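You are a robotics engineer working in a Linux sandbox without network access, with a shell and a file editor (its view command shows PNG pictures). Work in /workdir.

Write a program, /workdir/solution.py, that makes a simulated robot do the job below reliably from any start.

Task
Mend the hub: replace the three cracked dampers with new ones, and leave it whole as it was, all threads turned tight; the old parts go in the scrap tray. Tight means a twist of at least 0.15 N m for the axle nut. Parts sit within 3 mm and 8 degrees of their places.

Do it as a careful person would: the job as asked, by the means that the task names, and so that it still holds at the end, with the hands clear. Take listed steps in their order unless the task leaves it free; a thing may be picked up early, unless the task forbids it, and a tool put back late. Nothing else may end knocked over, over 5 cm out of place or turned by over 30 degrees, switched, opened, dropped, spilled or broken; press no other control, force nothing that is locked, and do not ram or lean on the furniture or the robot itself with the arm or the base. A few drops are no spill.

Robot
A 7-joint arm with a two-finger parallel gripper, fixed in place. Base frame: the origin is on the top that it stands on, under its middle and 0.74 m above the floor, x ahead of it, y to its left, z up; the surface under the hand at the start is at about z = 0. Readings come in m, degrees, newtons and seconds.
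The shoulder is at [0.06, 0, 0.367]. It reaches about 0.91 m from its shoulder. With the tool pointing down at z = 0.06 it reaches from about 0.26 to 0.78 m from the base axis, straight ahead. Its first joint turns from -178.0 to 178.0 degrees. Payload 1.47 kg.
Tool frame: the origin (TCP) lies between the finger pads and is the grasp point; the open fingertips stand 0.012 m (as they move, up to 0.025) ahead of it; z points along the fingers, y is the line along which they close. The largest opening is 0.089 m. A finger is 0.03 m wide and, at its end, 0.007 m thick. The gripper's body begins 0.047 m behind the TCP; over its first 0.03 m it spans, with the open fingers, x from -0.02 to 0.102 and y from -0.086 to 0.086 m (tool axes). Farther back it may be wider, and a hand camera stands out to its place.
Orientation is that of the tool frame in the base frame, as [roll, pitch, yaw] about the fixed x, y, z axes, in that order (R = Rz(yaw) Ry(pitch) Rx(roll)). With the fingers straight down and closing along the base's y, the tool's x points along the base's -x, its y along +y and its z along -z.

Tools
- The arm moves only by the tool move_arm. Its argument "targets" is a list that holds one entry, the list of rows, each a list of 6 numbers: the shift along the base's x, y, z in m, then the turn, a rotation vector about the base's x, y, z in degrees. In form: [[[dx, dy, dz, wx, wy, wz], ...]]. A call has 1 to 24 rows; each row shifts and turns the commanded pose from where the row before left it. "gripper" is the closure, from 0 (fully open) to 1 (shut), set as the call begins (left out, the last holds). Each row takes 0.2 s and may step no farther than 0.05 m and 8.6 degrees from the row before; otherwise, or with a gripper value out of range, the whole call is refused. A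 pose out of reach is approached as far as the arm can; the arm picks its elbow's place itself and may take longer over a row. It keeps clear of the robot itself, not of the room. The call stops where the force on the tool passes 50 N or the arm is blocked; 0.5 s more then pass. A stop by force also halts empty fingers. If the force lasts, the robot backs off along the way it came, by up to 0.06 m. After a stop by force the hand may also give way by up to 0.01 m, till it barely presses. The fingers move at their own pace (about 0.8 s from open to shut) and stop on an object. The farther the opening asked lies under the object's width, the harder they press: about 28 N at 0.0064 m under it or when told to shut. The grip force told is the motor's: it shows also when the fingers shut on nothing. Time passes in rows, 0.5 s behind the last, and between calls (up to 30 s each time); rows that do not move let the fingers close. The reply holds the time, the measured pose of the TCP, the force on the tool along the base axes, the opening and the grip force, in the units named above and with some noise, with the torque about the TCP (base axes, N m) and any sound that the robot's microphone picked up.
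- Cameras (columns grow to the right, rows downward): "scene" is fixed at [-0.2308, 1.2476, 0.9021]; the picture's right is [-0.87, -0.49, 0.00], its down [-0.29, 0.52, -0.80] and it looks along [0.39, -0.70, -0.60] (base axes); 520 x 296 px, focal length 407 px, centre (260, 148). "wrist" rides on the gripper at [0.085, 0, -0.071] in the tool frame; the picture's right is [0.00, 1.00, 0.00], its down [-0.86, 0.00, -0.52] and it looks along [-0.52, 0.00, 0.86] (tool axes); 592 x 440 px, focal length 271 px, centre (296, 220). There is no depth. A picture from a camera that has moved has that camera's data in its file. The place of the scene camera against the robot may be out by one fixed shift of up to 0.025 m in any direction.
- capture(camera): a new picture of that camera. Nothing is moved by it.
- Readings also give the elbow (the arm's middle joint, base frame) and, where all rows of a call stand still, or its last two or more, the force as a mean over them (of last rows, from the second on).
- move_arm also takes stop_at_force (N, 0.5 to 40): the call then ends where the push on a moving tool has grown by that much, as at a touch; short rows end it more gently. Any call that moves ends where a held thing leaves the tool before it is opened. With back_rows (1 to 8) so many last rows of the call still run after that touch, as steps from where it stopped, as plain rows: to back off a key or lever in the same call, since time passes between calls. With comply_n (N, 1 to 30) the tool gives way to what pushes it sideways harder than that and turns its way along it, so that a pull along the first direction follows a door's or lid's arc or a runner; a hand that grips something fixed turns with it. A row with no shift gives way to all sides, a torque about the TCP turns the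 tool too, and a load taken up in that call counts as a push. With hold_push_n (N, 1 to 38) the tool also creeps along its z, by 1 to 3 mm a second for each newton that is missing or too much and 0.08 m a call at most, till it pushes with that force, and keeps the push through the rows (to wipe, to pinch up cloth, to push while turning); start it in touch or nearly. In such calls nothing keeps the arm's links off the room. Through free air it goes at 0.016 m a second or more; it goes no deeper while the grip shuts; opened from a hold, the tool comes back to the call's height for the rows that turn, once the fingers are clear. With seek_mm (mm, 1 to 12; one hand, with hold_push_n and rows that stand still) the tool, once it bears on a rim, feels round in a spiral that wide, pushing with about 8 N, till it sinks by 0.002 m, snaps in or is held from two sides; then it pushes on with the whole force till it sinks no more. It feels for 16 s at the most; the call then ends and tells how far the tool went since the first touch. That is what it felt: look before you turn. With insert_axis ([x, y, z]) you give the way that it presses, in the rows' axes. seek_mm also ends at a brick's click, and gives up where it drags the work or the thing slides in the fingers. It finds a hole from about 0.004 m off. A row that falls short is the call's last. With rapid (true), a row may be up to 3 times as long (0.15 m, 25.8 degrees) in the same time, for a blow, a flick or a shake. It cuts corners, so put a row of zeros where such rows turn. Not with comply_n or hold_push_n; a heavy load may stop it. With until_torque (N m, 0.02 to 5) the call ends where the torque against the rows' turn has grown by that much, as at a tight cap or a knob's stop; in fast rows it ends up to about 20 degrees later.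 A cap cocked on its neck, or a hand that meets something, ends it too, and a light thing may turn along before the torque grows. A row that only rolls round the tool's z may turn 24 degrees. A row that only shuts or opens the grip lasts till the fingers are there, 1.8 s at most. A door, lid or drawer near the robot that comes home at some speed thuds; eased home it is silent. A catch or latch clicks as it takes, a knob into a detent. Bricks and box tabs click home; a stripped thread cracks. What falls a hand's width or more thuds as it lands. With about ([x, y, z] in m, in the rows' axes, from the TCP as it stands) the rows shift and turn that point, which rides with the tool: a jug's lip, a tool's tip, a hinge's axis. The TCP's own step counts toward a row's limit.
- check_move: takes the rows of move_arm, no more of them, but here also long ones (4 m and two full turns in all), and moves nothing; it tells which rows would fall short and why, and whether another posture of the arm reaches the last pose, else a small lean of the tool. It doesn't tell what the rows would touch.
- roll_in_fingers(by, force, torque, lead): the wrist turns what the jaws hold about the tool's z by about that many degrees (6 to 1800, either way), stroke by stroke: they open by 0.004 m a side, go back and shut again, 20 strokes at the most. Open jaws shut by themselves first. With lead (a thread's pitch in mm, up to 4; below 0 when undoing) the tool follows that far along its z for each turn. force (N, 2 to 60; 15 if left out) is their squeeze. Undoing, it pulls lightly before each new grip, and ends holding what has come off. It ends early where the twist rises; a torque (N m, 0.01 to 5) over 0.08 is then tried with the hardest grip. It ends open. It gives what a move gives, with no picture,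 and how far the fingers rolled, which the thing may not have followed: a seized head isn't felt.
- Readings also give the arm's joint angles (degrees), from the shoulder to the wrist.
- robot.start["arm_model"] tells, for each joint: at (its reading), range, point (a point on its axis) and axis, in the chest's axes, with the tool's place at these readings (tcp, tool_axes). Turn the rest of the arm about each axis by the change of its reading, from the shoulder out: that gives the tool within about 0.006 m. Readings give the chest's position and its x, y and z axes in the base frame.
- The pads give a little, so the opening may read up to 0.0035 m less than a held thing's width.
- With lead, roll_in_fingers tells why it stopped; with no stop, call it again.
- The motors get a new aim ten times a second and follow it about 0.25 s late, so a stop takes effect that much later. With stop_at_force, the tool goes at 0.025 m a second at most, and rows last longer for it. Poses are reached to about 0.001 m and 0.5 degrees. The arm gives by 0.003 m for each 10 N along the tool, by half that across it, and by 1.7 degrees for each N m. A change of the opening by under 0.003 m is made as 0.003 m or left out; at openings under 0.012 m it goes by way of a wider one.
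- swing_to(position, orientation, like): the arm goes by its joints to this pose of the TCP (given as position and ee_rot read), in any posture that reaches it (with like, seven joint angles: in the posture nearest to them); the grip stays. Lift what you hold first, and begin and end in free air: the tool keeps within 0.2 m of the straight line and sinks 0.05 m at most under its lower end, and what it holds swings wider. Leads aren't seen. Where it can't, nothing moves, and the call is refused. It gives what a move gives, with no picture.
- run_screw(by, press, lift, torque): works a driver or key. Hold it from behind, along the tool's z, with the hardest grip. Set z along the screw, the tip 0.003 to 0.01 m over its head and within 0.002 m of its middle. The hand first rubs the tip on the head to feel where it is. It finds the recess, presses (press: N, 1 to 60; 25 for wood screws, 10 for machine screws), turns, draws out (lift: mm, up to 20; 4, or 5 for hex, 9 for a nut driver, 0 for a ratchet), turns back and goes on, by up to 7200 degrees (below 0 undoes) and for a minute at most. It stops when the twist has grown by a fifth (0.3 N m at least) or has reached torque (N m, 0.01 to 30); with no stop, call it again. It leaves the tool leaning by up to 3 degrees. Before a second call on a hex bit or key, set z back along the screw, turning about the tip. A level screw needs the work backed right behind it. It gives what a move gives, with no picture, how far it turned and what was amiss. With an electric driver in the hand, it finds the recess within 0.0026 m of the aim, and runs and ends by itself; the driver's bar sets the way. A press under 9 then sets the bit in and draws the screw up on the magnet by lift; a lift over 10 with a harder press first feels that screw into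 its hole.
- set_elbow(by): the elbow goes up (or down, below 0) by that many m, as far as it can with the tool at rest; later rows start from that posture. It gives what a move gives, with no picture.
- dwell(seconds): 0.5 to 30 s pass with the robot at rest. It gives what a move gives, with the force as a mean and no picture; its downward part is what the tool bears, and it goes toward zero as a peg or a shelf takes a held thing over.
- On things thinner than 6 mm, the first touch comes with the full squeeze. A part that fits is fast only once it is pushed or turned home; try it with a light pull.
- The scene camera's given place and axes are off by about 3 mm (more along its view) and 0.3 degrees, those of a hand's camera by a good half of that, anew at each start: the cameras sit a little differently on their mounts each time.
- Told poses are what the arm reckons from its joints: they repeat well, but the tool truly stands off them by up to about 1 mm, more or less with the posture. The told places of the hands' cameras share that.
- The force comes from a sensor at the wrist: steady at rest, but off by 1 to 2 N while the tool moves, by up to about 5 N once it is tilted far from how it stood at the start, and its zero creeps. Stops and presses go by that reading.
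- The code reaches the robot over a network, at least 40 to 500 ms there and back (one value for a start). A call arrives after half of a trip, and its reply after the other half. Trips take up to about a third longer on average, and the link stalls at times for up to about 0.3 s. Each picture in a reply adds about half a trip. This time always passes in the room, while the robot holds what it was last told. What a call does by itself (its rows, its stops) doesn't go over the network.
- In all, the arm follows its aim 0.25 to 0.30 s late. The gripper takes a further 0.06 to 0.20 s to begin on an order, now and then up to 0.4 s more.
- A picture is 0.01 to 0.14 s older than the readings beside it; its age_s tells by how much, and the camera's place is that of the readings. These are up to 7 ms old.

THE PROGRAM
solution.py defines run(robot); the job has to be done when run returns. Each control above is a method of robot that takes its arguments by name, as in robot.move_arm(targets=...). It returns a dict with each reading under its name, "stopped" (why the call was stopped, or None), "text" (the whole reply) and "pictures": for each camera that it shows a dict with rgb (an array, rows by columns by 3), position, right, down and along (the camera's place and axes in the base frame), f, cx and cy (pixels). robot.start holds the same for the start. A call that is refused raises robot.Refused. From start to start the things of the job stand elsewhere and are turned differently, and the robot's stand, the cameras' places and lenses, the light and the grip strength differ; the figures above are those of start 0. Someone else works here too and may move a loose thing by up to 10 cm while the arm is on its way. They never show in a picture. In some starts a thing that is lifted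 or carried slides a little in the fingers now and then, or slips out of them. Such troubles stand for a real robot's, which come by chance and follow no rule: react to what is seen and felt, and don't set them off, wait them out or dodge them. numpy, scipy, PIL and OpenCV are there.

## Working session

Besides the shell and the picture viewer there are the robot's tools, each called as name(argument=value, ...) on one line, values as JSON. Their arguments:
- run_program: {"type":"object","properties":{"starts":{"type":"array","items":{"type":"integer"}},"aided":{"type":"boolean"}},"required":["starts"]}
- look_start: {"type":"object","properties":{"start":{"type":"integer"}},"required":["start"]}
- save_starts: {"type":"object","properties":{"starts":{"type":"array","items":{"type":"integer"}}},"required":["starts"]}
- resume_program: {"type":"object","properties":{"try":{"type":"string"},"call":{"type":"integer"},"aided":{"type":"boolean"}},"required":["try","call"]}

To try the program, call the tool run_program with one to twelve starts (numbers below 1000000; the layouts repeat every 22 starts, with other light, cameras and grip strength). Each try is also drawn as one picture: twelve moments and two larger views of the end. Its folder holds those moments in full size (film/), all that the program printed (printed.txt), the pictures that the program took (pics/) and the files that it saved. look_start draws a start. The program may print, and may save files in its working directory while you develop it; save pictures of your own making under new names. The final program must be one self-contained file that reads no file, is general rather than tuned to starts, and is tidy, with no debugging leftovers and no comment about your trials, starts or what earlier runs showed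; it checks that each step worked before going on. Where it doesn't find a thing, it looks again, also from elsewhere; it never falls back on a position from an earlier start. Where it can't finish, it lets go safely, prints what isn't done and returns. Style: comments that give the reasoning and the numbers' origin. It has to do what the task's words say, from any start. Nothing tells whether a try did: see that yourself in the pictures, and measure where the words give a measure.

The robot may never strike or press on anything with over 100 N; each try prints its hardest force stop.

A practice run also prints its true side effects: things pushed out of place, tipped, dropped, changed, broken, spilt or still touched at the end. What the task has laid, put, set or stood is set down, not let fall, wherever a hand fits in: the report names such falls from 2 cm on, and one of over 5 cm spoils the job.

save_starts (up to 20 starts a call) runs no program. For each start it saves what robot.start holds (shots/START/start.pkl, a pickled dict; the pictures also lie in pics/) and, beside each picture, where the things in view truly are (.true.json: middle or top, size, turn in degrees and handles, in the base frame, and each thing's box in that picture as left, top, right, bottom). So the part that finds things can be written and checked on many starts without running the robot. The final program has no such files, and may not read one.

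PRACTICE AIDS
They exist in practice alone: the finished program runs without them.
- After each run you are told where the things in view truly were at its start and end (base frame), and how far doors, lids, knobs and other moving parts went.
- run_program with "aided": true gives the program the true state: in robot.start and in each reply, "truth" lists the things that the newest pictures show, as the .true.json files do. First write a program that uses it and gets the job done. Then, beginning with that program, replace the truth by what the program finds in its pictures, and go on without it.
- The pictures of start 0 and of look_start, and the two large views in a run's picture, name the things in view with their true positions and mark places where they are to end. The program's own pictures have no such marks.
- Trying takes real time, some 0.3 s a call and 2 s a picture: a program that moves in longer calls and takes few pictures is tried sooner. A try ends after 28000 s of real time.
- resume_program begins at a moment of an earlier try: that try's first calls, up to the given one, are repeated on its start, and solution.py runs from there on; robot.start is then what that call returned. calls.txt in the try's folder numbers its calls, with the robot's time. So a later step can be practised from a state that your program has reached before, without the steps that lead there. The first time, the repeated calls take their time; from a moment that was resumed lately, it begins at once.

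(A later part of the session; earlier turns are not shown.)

```bash
cd /workdir && cat src/70_job.py
```

```text
# ---------------------------------------------------------------------------------------------
# The job.

LEAD = 0.00125  # the axle's thread rises this much in a turn
# The nut is turned in strokes from one side of the wrist's range to the other, by whole flats.
STROKE = 240
# Parts have about 0.0008 of room in their places: feeling round in steps of 0.0011 cannot miss.
NUDGES = sorted(((x, y) for x in range(-3, 4) for y in range(-1, 2)), key=lambda n: n[0] ** 2 + 1.5 * n[1] ** 2)[:15]
NUDGE = 0.0011


class HubJob(Worker):
    def __init__(self, robot):
        super().__init__(robot)
        self.hub, self.tray, self.board, self.leaflet = (
            self.room.add(Thing(blocks, Pose(), False)) for blocks in (HUB_BLOCKS, TRAY_BLOCKS, BOARD_BLOCKS, LEAFLET_BLOCKS))
        self.nut, self.spacer, self.sprocket, *dampers = (
            self.room.add(Part(kind, Pose())) for kind in [NUT, SPACER, SPROCKET] + 3 * [OLD_DAMPER] + 3 * [NEW_DAMPER])
        self.cracked, self.spares = dampers[:3], dampers[3:]
        self.overviews = []
        # Where each part belongs, in the hub's frame.
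        self.homes = {part: Pose(z * UP) for part, z in
                      ((self.nut, NUT_SEAT), (self.spacer, SPACER_SEAT), (self.sprocket, SPROCKET_SEAT))}
        for k, pair in enumerate(zip(self.cracked, self.spares)):
            self.homes.update(dict.fromkeys(pair, Pose.upright(POCKET_RADIUS * level(120 * k) + POCKET_FLOOR * UP, 120 * k)))

    def steps(self):
        """The spares are found before the hub is opened, so that it is not left open for want of them."""
        def each(verb, action, parts):
            return [(verb.format(part.kind.name), functools.partial(action, part)) for part in parts]

        stack = [self.nut, self.spacer, self.sprocket]
        return ([('find the things', self.survey), ('measure the hub', self.measure_hub)]
                + each('find a {}', self.find_spare, self.spares)
                + each('take the {} off', self.put_aside, stack)
                + [('find the pockets', self.find_pockets)]
                + each('put a {} in the tray', self.scrap, self.cracked)
                + each('fit a {}', self.fit_part, self.spares)
                + each('put the {} back', self.fit_part, stack[:0:-1])
                + [('screw the axle nut on tight', self.screw_on), ('check the work', self.check_work)])

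    def home(self, part):
        return self.hub.pose @ self.homes[part]

    # -- Finding

    def survey(self):
        """Find the hub by its ring of bolts, and round it the tray, the board and the leaflet."""
        start = azimuth(self.arm.pose.p)
        sides = iter((0, 30, -30, 60, -60, 90, -90, 15, -15))
        while not self.hub.known:
            side = next(sides, None)
            if side is None:
                raise Mishap('the hub is not to be found')
            view = self.overview(np.clip(start + side, -120, 120))
            self.overviews.append(view)
            for pose in find_bolt_circle(view, SPROCKET_SEAT)[:1]:
                self.hub.pose, rating, _ = fit(CLOSED_HUB, pose.shifted(-SPROCKET_SEAT * UP), [view], FLAT)
                self.hub.known = rating > 0.4
        hub, shift = self.hub.pose.p, 3 * len(self.overviews) % 11
        self.overviews += [self.overview(azimuth(hub) + side + shift) for side in (-40, -5, 30)]
        self.room.map_bench(self.overviews)
        for thing, finder in ((self.tray, find_tray), (self.board, find_board), (self.leaflet, find_leaflet)):
            thing.pose, score = finder(self.overviews, hub, 0.45)
            thing.known = score > 1.0
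        if not (self.tray.known and self.board.known and self.leaflet.known):
            raise Mishap('the tray, the board or the leaflet is not to be found')
        self.room.out_of_bounds.append(self.leaflet)
        self.lowest = 0.045

    def measure_hub(self):
        """Views from all round and from two heights agree only with the camera's true seat, so they give that too."""
        views, centre = [], self.hub.pose.p
        for height, side in ((0.30, 0), (0.17, -90), (0.17, 0), (0.17, 90)):
            self.travel(Pose(centre + height * UP, pointing_down(azimuth(centre) + side)))
            views.append(self.look())
        pose, rating, mount = fit(CLOSED_HUB, self.hub.pose, views, [0.005, 0.005, 0, 0, 0, 3], (10, 8, 6, 4, 3, 2, 1.5),
                                  mount_slack=[0.002, 0.002, 0.003, 0.2, 0.2, 0.2])
        if rating < 0.5:
            raise Mishap('the hub does not look as it should')
        self.hub.pose, self.mount = pose, mount
        for part in (self.spacer, self.sprocket):
            part.pose, part.known, part.fitted = self.home(part), True, True
        if not self.is_fitted(self.nut, views):
            raise Mishap('the axle nut is not to be seen')

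    def is_fitted(self, part, views):
        """Whether the views show the part in its place (the nut: anywhere on the thread); if so, that is noted."""
        kind, home = part.kind, self.home(part)
        poses = [home]
        if part is self.nut:
            poses = [home @ Pose.upright(z * UP, yaw) for z in (0, 0.004, 0.008) for yaw in range(0, 60, 10)]
        pose, rating = best_fit(kind.fitted_shape, poses, views, 0.001, [0.0005, 0.0005, 0.002, 0, 0, 3])
        high = pose.p[2] - home.p[2]
        if rating > kind.sure and span(pose.p, home.p) < 0.003 and (part is self.nut or high < 0.003):
            part.pose = Pose([*home.p[:2], max(pose.p[2], home.p[2])], pose.R) if part is self.nut else home
            part.known = part.fitted = True
            return True
        return False

    def hub_views(self):
        return [view for view in (self.look_at(self.hub.pose.p + 0.08 * UP, 0.19, side) for side in (-60, 60)) if view]

    def locate_part(self, part):
        """Make sure that a part's place is known. One that was lost over the hub may have dropped into its place."""
        if part.known or part is self.held:
            return
        if span(part.pose.p, self.hub.pose.p) > 0.08 or not self.is_fitted(part, self.hub_views()):
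            self.find(part)

    def find_spare(self, part):
        part.pose = self.board.pose
        self.find(part, self.overviews)

    def find_pockets(self):
        """The pockets lie under every other bolt of the sprocket: the cracked dampers show which."""
        views = self.hub_views()

        def rating(hub):
            return sum(rate(OLD_DAMPER.fitted_shape, hub @ self.homes[part], views) for part in self.cracked)

        other = self.hub.pose @ Pose.upright((0, 0, 0), 60)
        if rating(other) > rating(self.hub.pose):
            self.hub.pose, self.homes[self.sprocket] = other, Pose.upright(SPROCKET_SEAT * UP, -60)
        for part in self.cracked:
            part.pose = self.home(part)
        if not any([self.is_fitted(part, views) for part in self.cracked]):
            raise Mishap('the cracked dampers are not to be seen')

    # -- Taking apart

    def take(self, part):
        """Have the part in hand, clear of the hub."""
        if part is self.held:
            return
        on_axle = span(part.pose.p, self.hub.pose.p) < 0.005
        if part is self.nut and part.fitted:
            self.pinch(part, -STROKE / 2)
            self.unscrew()
        else:
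            self.pinch(part)
        self.lift(part, AXLE_TOP + 0.01 if on_axle else part.kind.bottom(part.pose) + 0.035)

    def park(self):
        """Set the held part down on the bare bench, where the hand has room for the other parts too."""
        others = [part.middle for part in self.homes if part.known and not part.fitted and part not in self.cracked]
        radius = np.abs(self.held.kind.high[:2]).max()
        self.set_down(self.room.free_places(radius, self.hub.pose.p, [self.hub.pose.p] + others))

    def put_aside(self, part):
        self.locate_part(part)
        if part is self.held or self.hub.gaps(part.middle[None])[0] < 0.04 + part.kind.high[0]:
            self.take(part)
            self.park()

    def in_tray(self, part):
        x, y, z = self.tray.pose.inverse() @ part.middle
        return part.known and abs(x) < 0.09 and abs(y) < 0.07 and z < TRAY_RIM

    def check_tray(self, view):
        """The tray is loose, and may have been moved with all that is in it."""
        pose, score = find_tray([view], self.tray.pose.p, 0.15)
        pose = Pose.upright(pose.p, self.tray.pose.yaw + wrap(pose.yaw - self.tray.pose.yaw, 180))
        if score > 0.8 and (span(pose.p, self.tray.pose.p) > 0.008 or abs(wrap(pose.yaw - self.tray.pose.yaw)) > 5):
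            for part in filter(self.in_tray, self.homes):
                part.pose = pose @ self.tray.pose.inverse() @ part.pose
            self.tray.pose, self.chosen = pose, None
            raise Mishap('the tray has been moved')

    def scrap(self, part):
        self.locate_part(part)
        if self.in_tray(part):
            return
        self.take(part)
        # The tray's ends are filled first, which leaves most room for the fingers.
        spots = [(abs(y) / 2 - abs(x), self.tray.pose @ [x, y, TRAY_FLOOR])
                 for x in np.linspace(-0.06, 0.06, 9) for y in np.linspace(-0.04, 0.04, 5)]
        self.set_down(spots, self.check_tray)
        if not self.in_tray(part):
            raise Mishap('a cracked damper is not in the tray')

    # -- Putting together

    def can_seat(self):
        """Whether the held part sits about as in a seating grasp, so that the fingers will clear the hub."""
        tool, wanted = self.grip.inverse(), seating_grasps(self.held.kind)[0]
        facing = len(self.held.kind.headings) > 1 or abs(tool.yaw) < 15
        return (facing and angle_between(tool.R[:, 2], -UP) < 12 and span(tool.p, wanted.p) < 0.01
                and -0.004 < tool.p[2] - wanted.p[2] < 0.008)

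    def take_for_seating(self, part):
        """A part that lies badly or far off is first set down nearer and more upright; twice is enough for any."""
        for _ in range(4):
            self.take(part)
            if self.can_seat():
                return
            self.park()
        raise Mishap(f'the {part.kind.name} will not come upright')

    def seat(self, goal, entry, depth):
        """Lower the held part till its bottom is at `depth` or under; at the height `entry` it goes in or meets a rim."""
        def tool(height, nudge=Pose()):
            pose = Pose([*goal.p[:2], height], goal.R) @ self.grip.inverse()
            return Pose(pose.p + pose.R @ nudge.p, pose.R)

        part = self.held
        self.travel(tool(entry + 0.015))
        self.look()
        if not self.can_seat():
            raise Mishap(f'the {part.kind.name} has slid in the fingers')
        for x, y in NUDGES:
            nudge = Pose([x * NUDGE, y * NUDGE, 0])
            self.arm.toward(tool(entry + 0.005, nudge), 0.004, stop_at_force=TOUCH + 4)
            self.arm.toward(tool(goal.p[2] - 0.006, nudge), 0.002, stop_at_force=TOUCH)
            if self.held_bottom() < depth:
                return
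        # Set down and taken anew, the part sits in the fingers as it should.
        self.park()
        raise Mishap(f'the {part.kind.name} does not go in')

    def round_goal(self, part, side):
        """The place of a part that fits at any yaw, turned so that the camera comes to this side."""
        centre = self.home(part).p
        return Pose.upright(centre, azimuth(centre) + side - self.grip.inverse().yaw)

    def fit_part(self, part):
        self.locate_part(part)
        if part.fitted:
            return
        self.take_for_seating(part)
        goal = self.round_goal(part, 0) if part is self.spacer else self.home(part)
        self.seat(goal, HUB_TOP if part in self.spares else AXLE_TOP, goal.p[2] + 0.003)
        self.let_go()
        if not self.is_fitted(part, [self.look()]):
            raise Mishap(f'the {part.kind.name} does not sit as it should')

    # -- The nut

    def turn_nut(self, degrees, pace, **options):
        """Turn the nut (anticlockwise from above), following its thread. Tells whether the turn was stopped."""
        grip = self.arm.pose.inverse() @ self.nut.pose
        stopped = self.arm.step(LEAD * degrees / 360 * UP, degrees * UP, turn_pace=pace, rapid=True, **options)
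        self.nut.pose = self.arm.pose @ grip
        return stopped

    def regrip_nut(self, side):
        """Open, turn by whole flats till the camera is at this side, and shut again."""
        back = 60 * round((side - wrap(self.arm.pose.yaw - azimuth(self.arm.pose.p))) / 60)
        self.arm.open(NUT.width + PLAY)
        self.arm.step(rotation=back * UP, turn_pace=24)
        if abs(self.arm.shut() - NUT.width) > 0.004:
            self.nut.known = False
            raise Mishap('the jaws missed the axle nut')

    def nut_holds(self):
        """Pull by 0.003: the arm gives that much for 10 N, and a free nut weighs next to nothing."""
        before = self.arm.load()
        self.arm.step(0.003 * UP)
        holds = before - self.arm.load() > 3
        self.arm.step(-0.003 * UP)
        return holds

    def unscrew(self):
        """Ends with the nut free in the jaws. The thread holds it for about 0.008 of the axle."""
        for stroke in range(14):
            if stroke:
                self.regrip_nut(-STROKE / 2)
                self.turn_nut(STROKE, 24)
            else:
                self.turn_nut(24, 4)
                self.turn_nut(STROKE - 24, 24)
            if self.nut.pose.p[2] > NUT_SEAT + 0.005 and not self.nut_holds():
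                return
        self.nut.known = False
        raise Mishap('the axle nut does not come off')

    def screw_on(self):
        nut, centre = self.nut, self.hub.pose.p
        self.locate_part(nut)
        if not nut.fitted:
            self.take_for_seating(nut)
            self.seat(self.round_goal(nut, STROKE / 2), AXLE_TOP, AXLE_TOP - 0.004)
            self.let_go()
            nut.pose, nut.known, nut.fitted = Pose.upright([*centre[:2], nut.pose.p[2]], nut.pose.yaw), True, True
        self.pinch(nut, STROKE / 2)
        self.arm.step(-0.001 * UP)
        for stroke in range(16):
            if stroke:
                self.regrip_nut(STROKE / 2)
            flats = self.arm.opening
            stopped = self.turn_nut(-STROKE, 12, until_torque=0.2)
            if (stopped or self.arm.opening > flats + 0.001) and self.tighten(flats):
                break
        else:
            nut.known = False
            raise Mishap('the axle nut does not tighten')
        self.arm.open(NUT.width + PLAY)
        self.arm.glide(backed_off(self.arm.aim, HOVER), 0.015)

    def tighten(self, flats):
        """Turn on in small steps till the nut's corners pry the jaws apart, which takes about 0.3 N m."""
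        twists = []
        for _ in range(8):
            self.turn_nut(-2.5, 2.5)
            twists.append(self.arm.reply['moment'][2])
            if self.arm.opening > flats + 0.0007:
                break
        # One reading is good to 0.07 N m.
        for _ in range(4):
            self.arm.load()
            twists.append(self.arm.reply['moment'][2])
        return np.mean(twists[-5:]) > 0.2

    def check_work(self):
        views = self.hub_views()
        if not all(self.is_fitted(part, views) for part in (self.sprocket, self.nut)) or self.nut.pose.p[2] > NUT_SEAT + 0.002:
            raise Mishap('the hub is not whole')

    # -- The whole

    def persist(self, step):
        """Try a step till it works, six times at the most. Gives what went wrong last, or None."""
        trouble = None
        for _ in range(6):
            try:
                if trouble:
                    self.recover()
                step()
                return None
            except (Mishap, self.arm.robot.Refused) as mishap:
                trouble = mishap
        return trouble

    def stand_back(self):
        """Set down what is still held, and lift the hand clear."""
        if self.held:
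            self.park()
        self.arm.toward(self.lifted(self.arm.aim, 0.25, hand_spheres(FULL_OPENING), self.arm.joints)[0])


def run(robot):
    job = HubJob(robot)
    steps = job.steps()
    for i, (_, step) in enumerate(steps):
        trouble = job.persist(step)
        if trouble:
            print(f'Stopped, as {trouble}. Not done:', '; '.join(name for name, _ in steps[i:]))
            job.persist(job.recover)
            break
    else:
        print('The hub is mended.')
    job.persist(job.stand_back)
```

```bash
cd /workdir && cat src/10_vision.py src/20_fit.py
```

```text
import functools
import time

import cv2
import numpy as np
from scipy.spatial.transform import Rotation

UP = np.array([0.0, 0.0, 1.0])


def unit(vectors):
    return np.asarray(vectors) / np.linalg.norm(vectors, axis=-1, keepdims=True)


def turn(axis, degrees):
    """The matrix of a turn about an axis."""
    return cv2.Rodrigues(unit(axis) * np.radians(degrees))[0]


def rotation_vector(matrix):
    """Axis times angle (degrees) of a turn."""
    return Rotation.from_matrix(matrix).as_rotvec(degrees=True)


def level(degrees):
    """The level unit vector with this heading."""
    return np.array([np.cos(np.radians(degrees)), np.sin(np.radians(degrees)), 0.0])


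def heading_of(vector):
    return np.degrees(np.arctan2(vector[1], vector[0]))


def angle_between(a, b):
    return np.degrees(np.arccos(np.clip(unit(a) @ unit(b), -1, 1)))


def swing_between(a, b):
    """The least turn that takes direction a to b."""
    axis = np.cross(a, b)
    return turn(axis if np.linalg.norm(axis) > 1e-9 else [1, 0, 0], angle_between(a, b))


def wrap(degrees, period=360.0):
    return (degrees + period / 2) % period - period / 2


class Pose:
    """A frame: its origin p and its axes, the columns of R."""

    def __init__(self, p=(0, 0, 0), R=np.eye(3)):
        self.p, self.R = np.array(p, float), np.array(R, float)

    @staticmethod
    def upright(p, yaw):
        return Pose(p, turn(UP, yaw))

    def __matmul__(self, other):
        if isinstance(other, Pose):
            return Pose(self.p + self.R @ other.p, self.R @ other.R)
        return np.asarray(other) @ self.R.T + self.p

    def inverse(self):
        return Pose(-self.R.T @ self.p, self.R.T)

    def shifted(self, shift):
        return Pose(self.p + shift, self.R)

    def nudged(self, step):
        """Moved by a shift (m) and a rotation vector (radians) about its own origin."""
        return Pose(self.p + step[:3], cv2.Rodrigues(np.asarray(step[3:], float))[0] @ self.R)

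    @property
    def yaw(self):
        return heading_of(self.R[:, 0])

    @property
    def tilt(self):
        return angle_between(self.R[:, 2], UP)


def ring(radius, corners=32, at=(0, 0), phase=0.0):
    """A regular polygon, anticlockwise."""
    angles = np.radians(phase) + np.arange(corners) * 2 * np.pi / corners
    return np.asarray(at) + radius * np.c_[np.cos(angles), np.sin(angles)]


class Shape:
    """A solid made of upright prisms, with points along its edges to be looked for in pictures.

    A prism is (outline, bottom, top, edges); one that tapers has two outlines. An anticlockwise
    outline adds matter, a clockwise one cuts a hole. `edges` names those that show: t(op),
    b(ottom), s(ides), and the l(ower) or u(pper) rim of a taper where it joins an upright wall.
    `colour` is given where the whole solid has one that can be told from the rest.
    Of a `matt` solid only the edges on its outline show.
    """

    CELL = 0.00025

    def __init__(self, prisms, colour=None, spacing=0.0015, matt=False):
        self.colour, self.solids = colour, []
        self.radius = max(np.abs(outline).max() for outline, *_ in prisms) + 0.001
        # For the test of sight the solid is a grid of columns, each with a bottom and a top.
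        n = int(2 * self.radius / self.CELL) + 1
        self.bottoms, self.tops = np.full((n, n), 1.0), np.full((n, n), -1.0)
        rows = []
        for outline, z0, z1, edges in prisms:
            outlines = outline if np.ndim(outline) == 3 else (outline, outline)
            low, high = (np.c_[o, np.full(len(o), z)] for o, z in zip(outlines, (z0, z1)))
            rows += self._edge_rows(low, high, edges, spacing)
            cells = [np.round((o + self.radius) / self.CELL * 16).astype(np.int32) for o in outlines]
            mask = np.minimum(*[cv2.fillPoly(np.zeros((n, n), np.uint8), [c], 1, shift=4) for c in cells])
            if cv2.contourArea(cells[0], True) > 0:
                self.solids.append((low, high))
                mask = cv2.erode(mask, np.ones((3, 3))) > 0
                self.bottoms[mask] = np.minimum(self.bottoms[mask], z0)
                self.tops[mask] = np.maximum(self.tops[mask], z1)
            else:
                mask = cv2.dilate(mask, np.ones((3, 3))) > 0
                self.tops[mask] = np.minimum(self.tops[mask], z0)
        self.corners = np.vstack([rim for solid in self.solids for rim in solid])
        self.points, self.tangents, self.faces_a, self.faces_b = (np.array(column) for column in zip(*rows))
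        self.faint = matt | ((self.faces_a * self.faces_b).sum(1) > 0.95)

    @staticmethod
    def _edge_rows(low, high, edges, spacing):
        """For points along the edges: place, direction, and the normals of the two faces that meet there."""
        sides = np.roll(low, -1, 0) - low
        walls, faces = unit(np.cross(sides, UP)), unit(np.cross(sides, high - low))
        for i in range(len(low)):
            for name, a, b, other in (('t', high[i - 1], high[i], UP), ('b', low[i - 1], low[i], -UP),
                                      ('u', high[i - 1], high[i], walls[i - 1]), ('l', low[i - 1], low[i], walls[i - 1]),
                                      ('s', low[i], high[i], faces[i])):
                if name in edges:
                    n = max(1, int(np.linalg.norm(b - a) / spacing))
                    yield from ((a + (b - a) * (k + 0.5) / n, unit(b - a), faces[i - 1], other) for k in range(n))

    def hides(self, points, eye):
        """Whether the solid lies between each point and the eye (all in its own frame)."""
        march = points[:, None] + unit(eye - points)[:, None] * np.arange(0.001, 2.5 * self.radius, 0.001)[:, None]
        cells = np.clip(np.round((march[..., :2] + self.radius) / self.CELL).astype(int), 0, len(self.tops) - 1)
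        column = cells[..., 1], cells[..., 0]
        return ((march[..., 2] > self.bottoms[column] + 1e-4) & (march[..., 2] < self.tops[column] - 1e-4)).any(1)

    def edges_seen(self, eye):
        """Indices of the edge points that show from the eye, and which of them are on the outline."""
        rays = eye - self.points
        a, b = (rays * self.faces_a).sum(1) > 0, (rays * self.faces_b).sum(1) > 0
        index = np.flatnonzero(np.where(self.faint, a != b, a | b))
        index = index[~self.hides(self.points[index], eye)]
        return index, (a != b)[index]


# The wrist camera in the tool's frame, as told (x right, y down, z along).
CAMERA = Pose([0.085, 0, -0.071], turn([0, 1, 0], -31.15) @ turn(UP, 90))


class View:
    """A picture of the wrist camera. `mount` is how the camera truly sits against its told pose."""

    def __init__(self, picture, mount=Pose()):
        self.rgb = np.ascontiguousarray(picture['rgb'])
        self.told = Pose(picture['position'], np.array([picture[k] for k in ('right', 'down', 'along')]).T)
        self.camera, self.tool = self.told @ mount, self.told @ CAMERA.inverse()
        self.f = picture['f']
        # Pixel indices count from the middle of the first pixel, the camera's data from its edge.
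        self.centre = np.array([picture['cx'], picture['cy']]) - 0.5
        self.usable = np.ones(self.rgb.shape[:2], np.uint8)
        self.usable[:3] = self.usable[-3:] = self.usable[:, :3] = self.usable[:, -3:] = 0
        self.smoothed = cv2.GaussianBlur(self.rgb.astype(np.float32), (0, 0), 0.6)

    def project(self, points):
        local = (np.asarray(points) - self.camera.p) @ self.camera.R
        return self.centre + self.f * local[..., :2] / np.maximum(local[..., 2:], 1e-3)

    def at_height(self, pixels, z):
        """Where the rays through these pixels meet the height z."""
        flat = (np.asarray(pixels, float) - self.centre) / self.f
        rays = np.concatenate([flat, np.ones_like(flat[..., :1])], -1) @ self.camera.R.T
        return self.camera.p + rays * (z - self.camera.p[2]) / np.minimum(rays[..., 2:], -1e-3)

    @staticmethod
    def sample(image, pixels):
        """The image at these pixels, 0 outside it."""
        flat = np.clip(pixels, -9, 9999).reshape(-1, 2).astype(np.float32)
        width = 1024
        padded = np.zeros((-(-max(len(flat), 1) // width) * width, 2), np.float32)
        padded[:len(flat)] = flat
        values = cv2.remap(image, padded.reshape(-1, width, 2), None, cv2.INTER_LINEAR)
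        return values.reshape(-1, *image.shape[2:])[:len(flat)].reshape(pixels.shape[:-1] + image.shape[2:])

    def edge_points(self, shape, pose):
        """The shape's visible edge points (own frame), their normals in the picture, and which are on its outline."""
        index, outline = shape.edges_seen(pose.inverse() @ self.camera.p)
        points = shape.points[index]
        pixels = self.project(pose @ points)
        along = self.project(pose @ (points + 1e-4 * shape.tangents[index])) - pixels
        length = np.linalg.norm(along, axis=1)
        # An edge seen end on has no direction worth following.
        keep = (self.sample(self.usable, pixels) > 0) & (length > 0.25 * np.percentile(np.r_[length, 0], 90))
        return points[keep], along[keep, ::-1] * [1, -1] / length[keep, None], outline[keep]

    def find_edges(self, shape, pose, reach):
        """Look across each visible edge of the shape, up to `reach` pixels, for a step in colour.

        Gives what edge_points gives, with the steps' offsets and their sharpness (0 to 1) put in.
        """
        points, normals, outline = self.edge_points(shape, pose)
        pixels, along = self.project(pose @ points), normals[:, ::-1] * [-1, 1]
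        steps = np.arange(-reach - 1, reach + 1.01, 0.5)
        lines = pixels[:, None] + normals[:, None] * steps[:, None]
        colours = sum(self.sample(self.smoothed, lines + k * along[:, None]) for k in (-1, 0, 1)) / 3
        # Contrast is taken against the brightness at hand, so that steps between dark faces count too.
        slope = np.linalg.norm(colours[:, 2:] - colours[:, :-2], axis=2)
        gain = 1 / (20 + np.linalg.norm(colours[:, 1:-1], axis=2))
        peaks = (slope[:, 1:-1] >= slope[:, :-2]) & (slope[:, 1:-1] > slope[:, 2:])
        contrast = (slope * gain)[:, 1:-1]
        sharp = peaks * contrast ** 2 / (contrast ** 2 + 0.08 ** 2)
        best = np.argmax(sharp * np.exp(-0.5 * (steps[2:-2] / reach) ** 2), axis=1)
        row = np.arange(len(best))
        a, b, c = (slope[row, best + k] for k in range(3))
        offsets = steps[2:-2][best] + 0.25 * np.clip((a - c) / np.minimum(a - 2 * b + c, -1e-6), -1, 1)
        return points, normals, offsets, sharp[row, best], outline


def fit(shape, pose, views, slack, reaches=(6, 4, 3, 2, 2, 1.5), axes=np.eye(3), mount_slack=None):
    """Move the shape till its edges lie on those in the views.

    `slack` is how far the pose may be out, as standard deviations along and about the `axes` (m,
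    degrees; 0 holds it fast). With `mount_slack` the camera's seat on its mount is fitted too.
    Gives the pose, the share of edge points that were found within a pixel, and the seat.
    """
    scale = np.r_[slack, np.zeros(6) if mount_slack is None else mount_slack] * np.tile([1] * 3 + [np.pi / 180] * 3, 2)
    free = np.flatnonzero(scale)
    x = np.zeros(12)

    def placed(x):
        if mount_slack is not None:
            for view in views:
                view.camera = view.told @ Pose().nudged((x * scale)[6:])
        return pose.nudged(((x * scale)[:6].reshape(2, 3) @ axes.T).ravel())

    def across(x, found):
        now = placed(x)
        return np.concatenate([(v.project(now @ f[0]) * f[1]).sum(1) for v, f in zip(views, found)])

    for reach in reaches:
        now = placed(x)
        found = [view.find_edges(shape, now, reach) for view in views]
        base = across(x, found)
        if len(base) < 12:
            break
        offsets, sharp = (np.concatenate([f[k] for f in found]) for k in (2, 3))
        slopes = np.stack([(across(x + 1e-3 * np.eye(12)[k], found) - base) / 1e-3 for k in free], 1)
        # Neighbouring edge points err alike: a view counts as 30 readings, each good to 0.3 pixels.
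        worth = 30 * len(views) / len(base) / 0.3 ** 2
        step = np.zeros(len(free))
        for width in (reach, reach / 2, reach / 3, reach / 3):
            weights = worth * sharp / (1 + ((offsets - slopes @ step) / width) ** 2) ** 2
            step = np.linalg.solve(slopes.T @ (slopes * weights[:, None]) + np.eye(len(free)),
                                   slopes.T @ (weights * offsets) - x[free])
        x[free] += step
    now = placed(x)
    return now, match(shape, now, views), Pose().nudged((x * scale)[6:])


def match(shape, pose, views):
    """How well the views bear the pose out, 0 to 1. Outlines count thrice: inner edges may be faint."""
    scores = []
    for view in views:
        _, _, offsets, sharp, outline = view.find_edges(shape, pose, 2)
        if len(offsets) >= 12:
            scores.append(np.average(sharp * np.exp(-0.5 * (offsets / 0.8) ** 2), weights=1 + 2 * outline))
    return float(np.mean(scores)) if scores else 0.0
```

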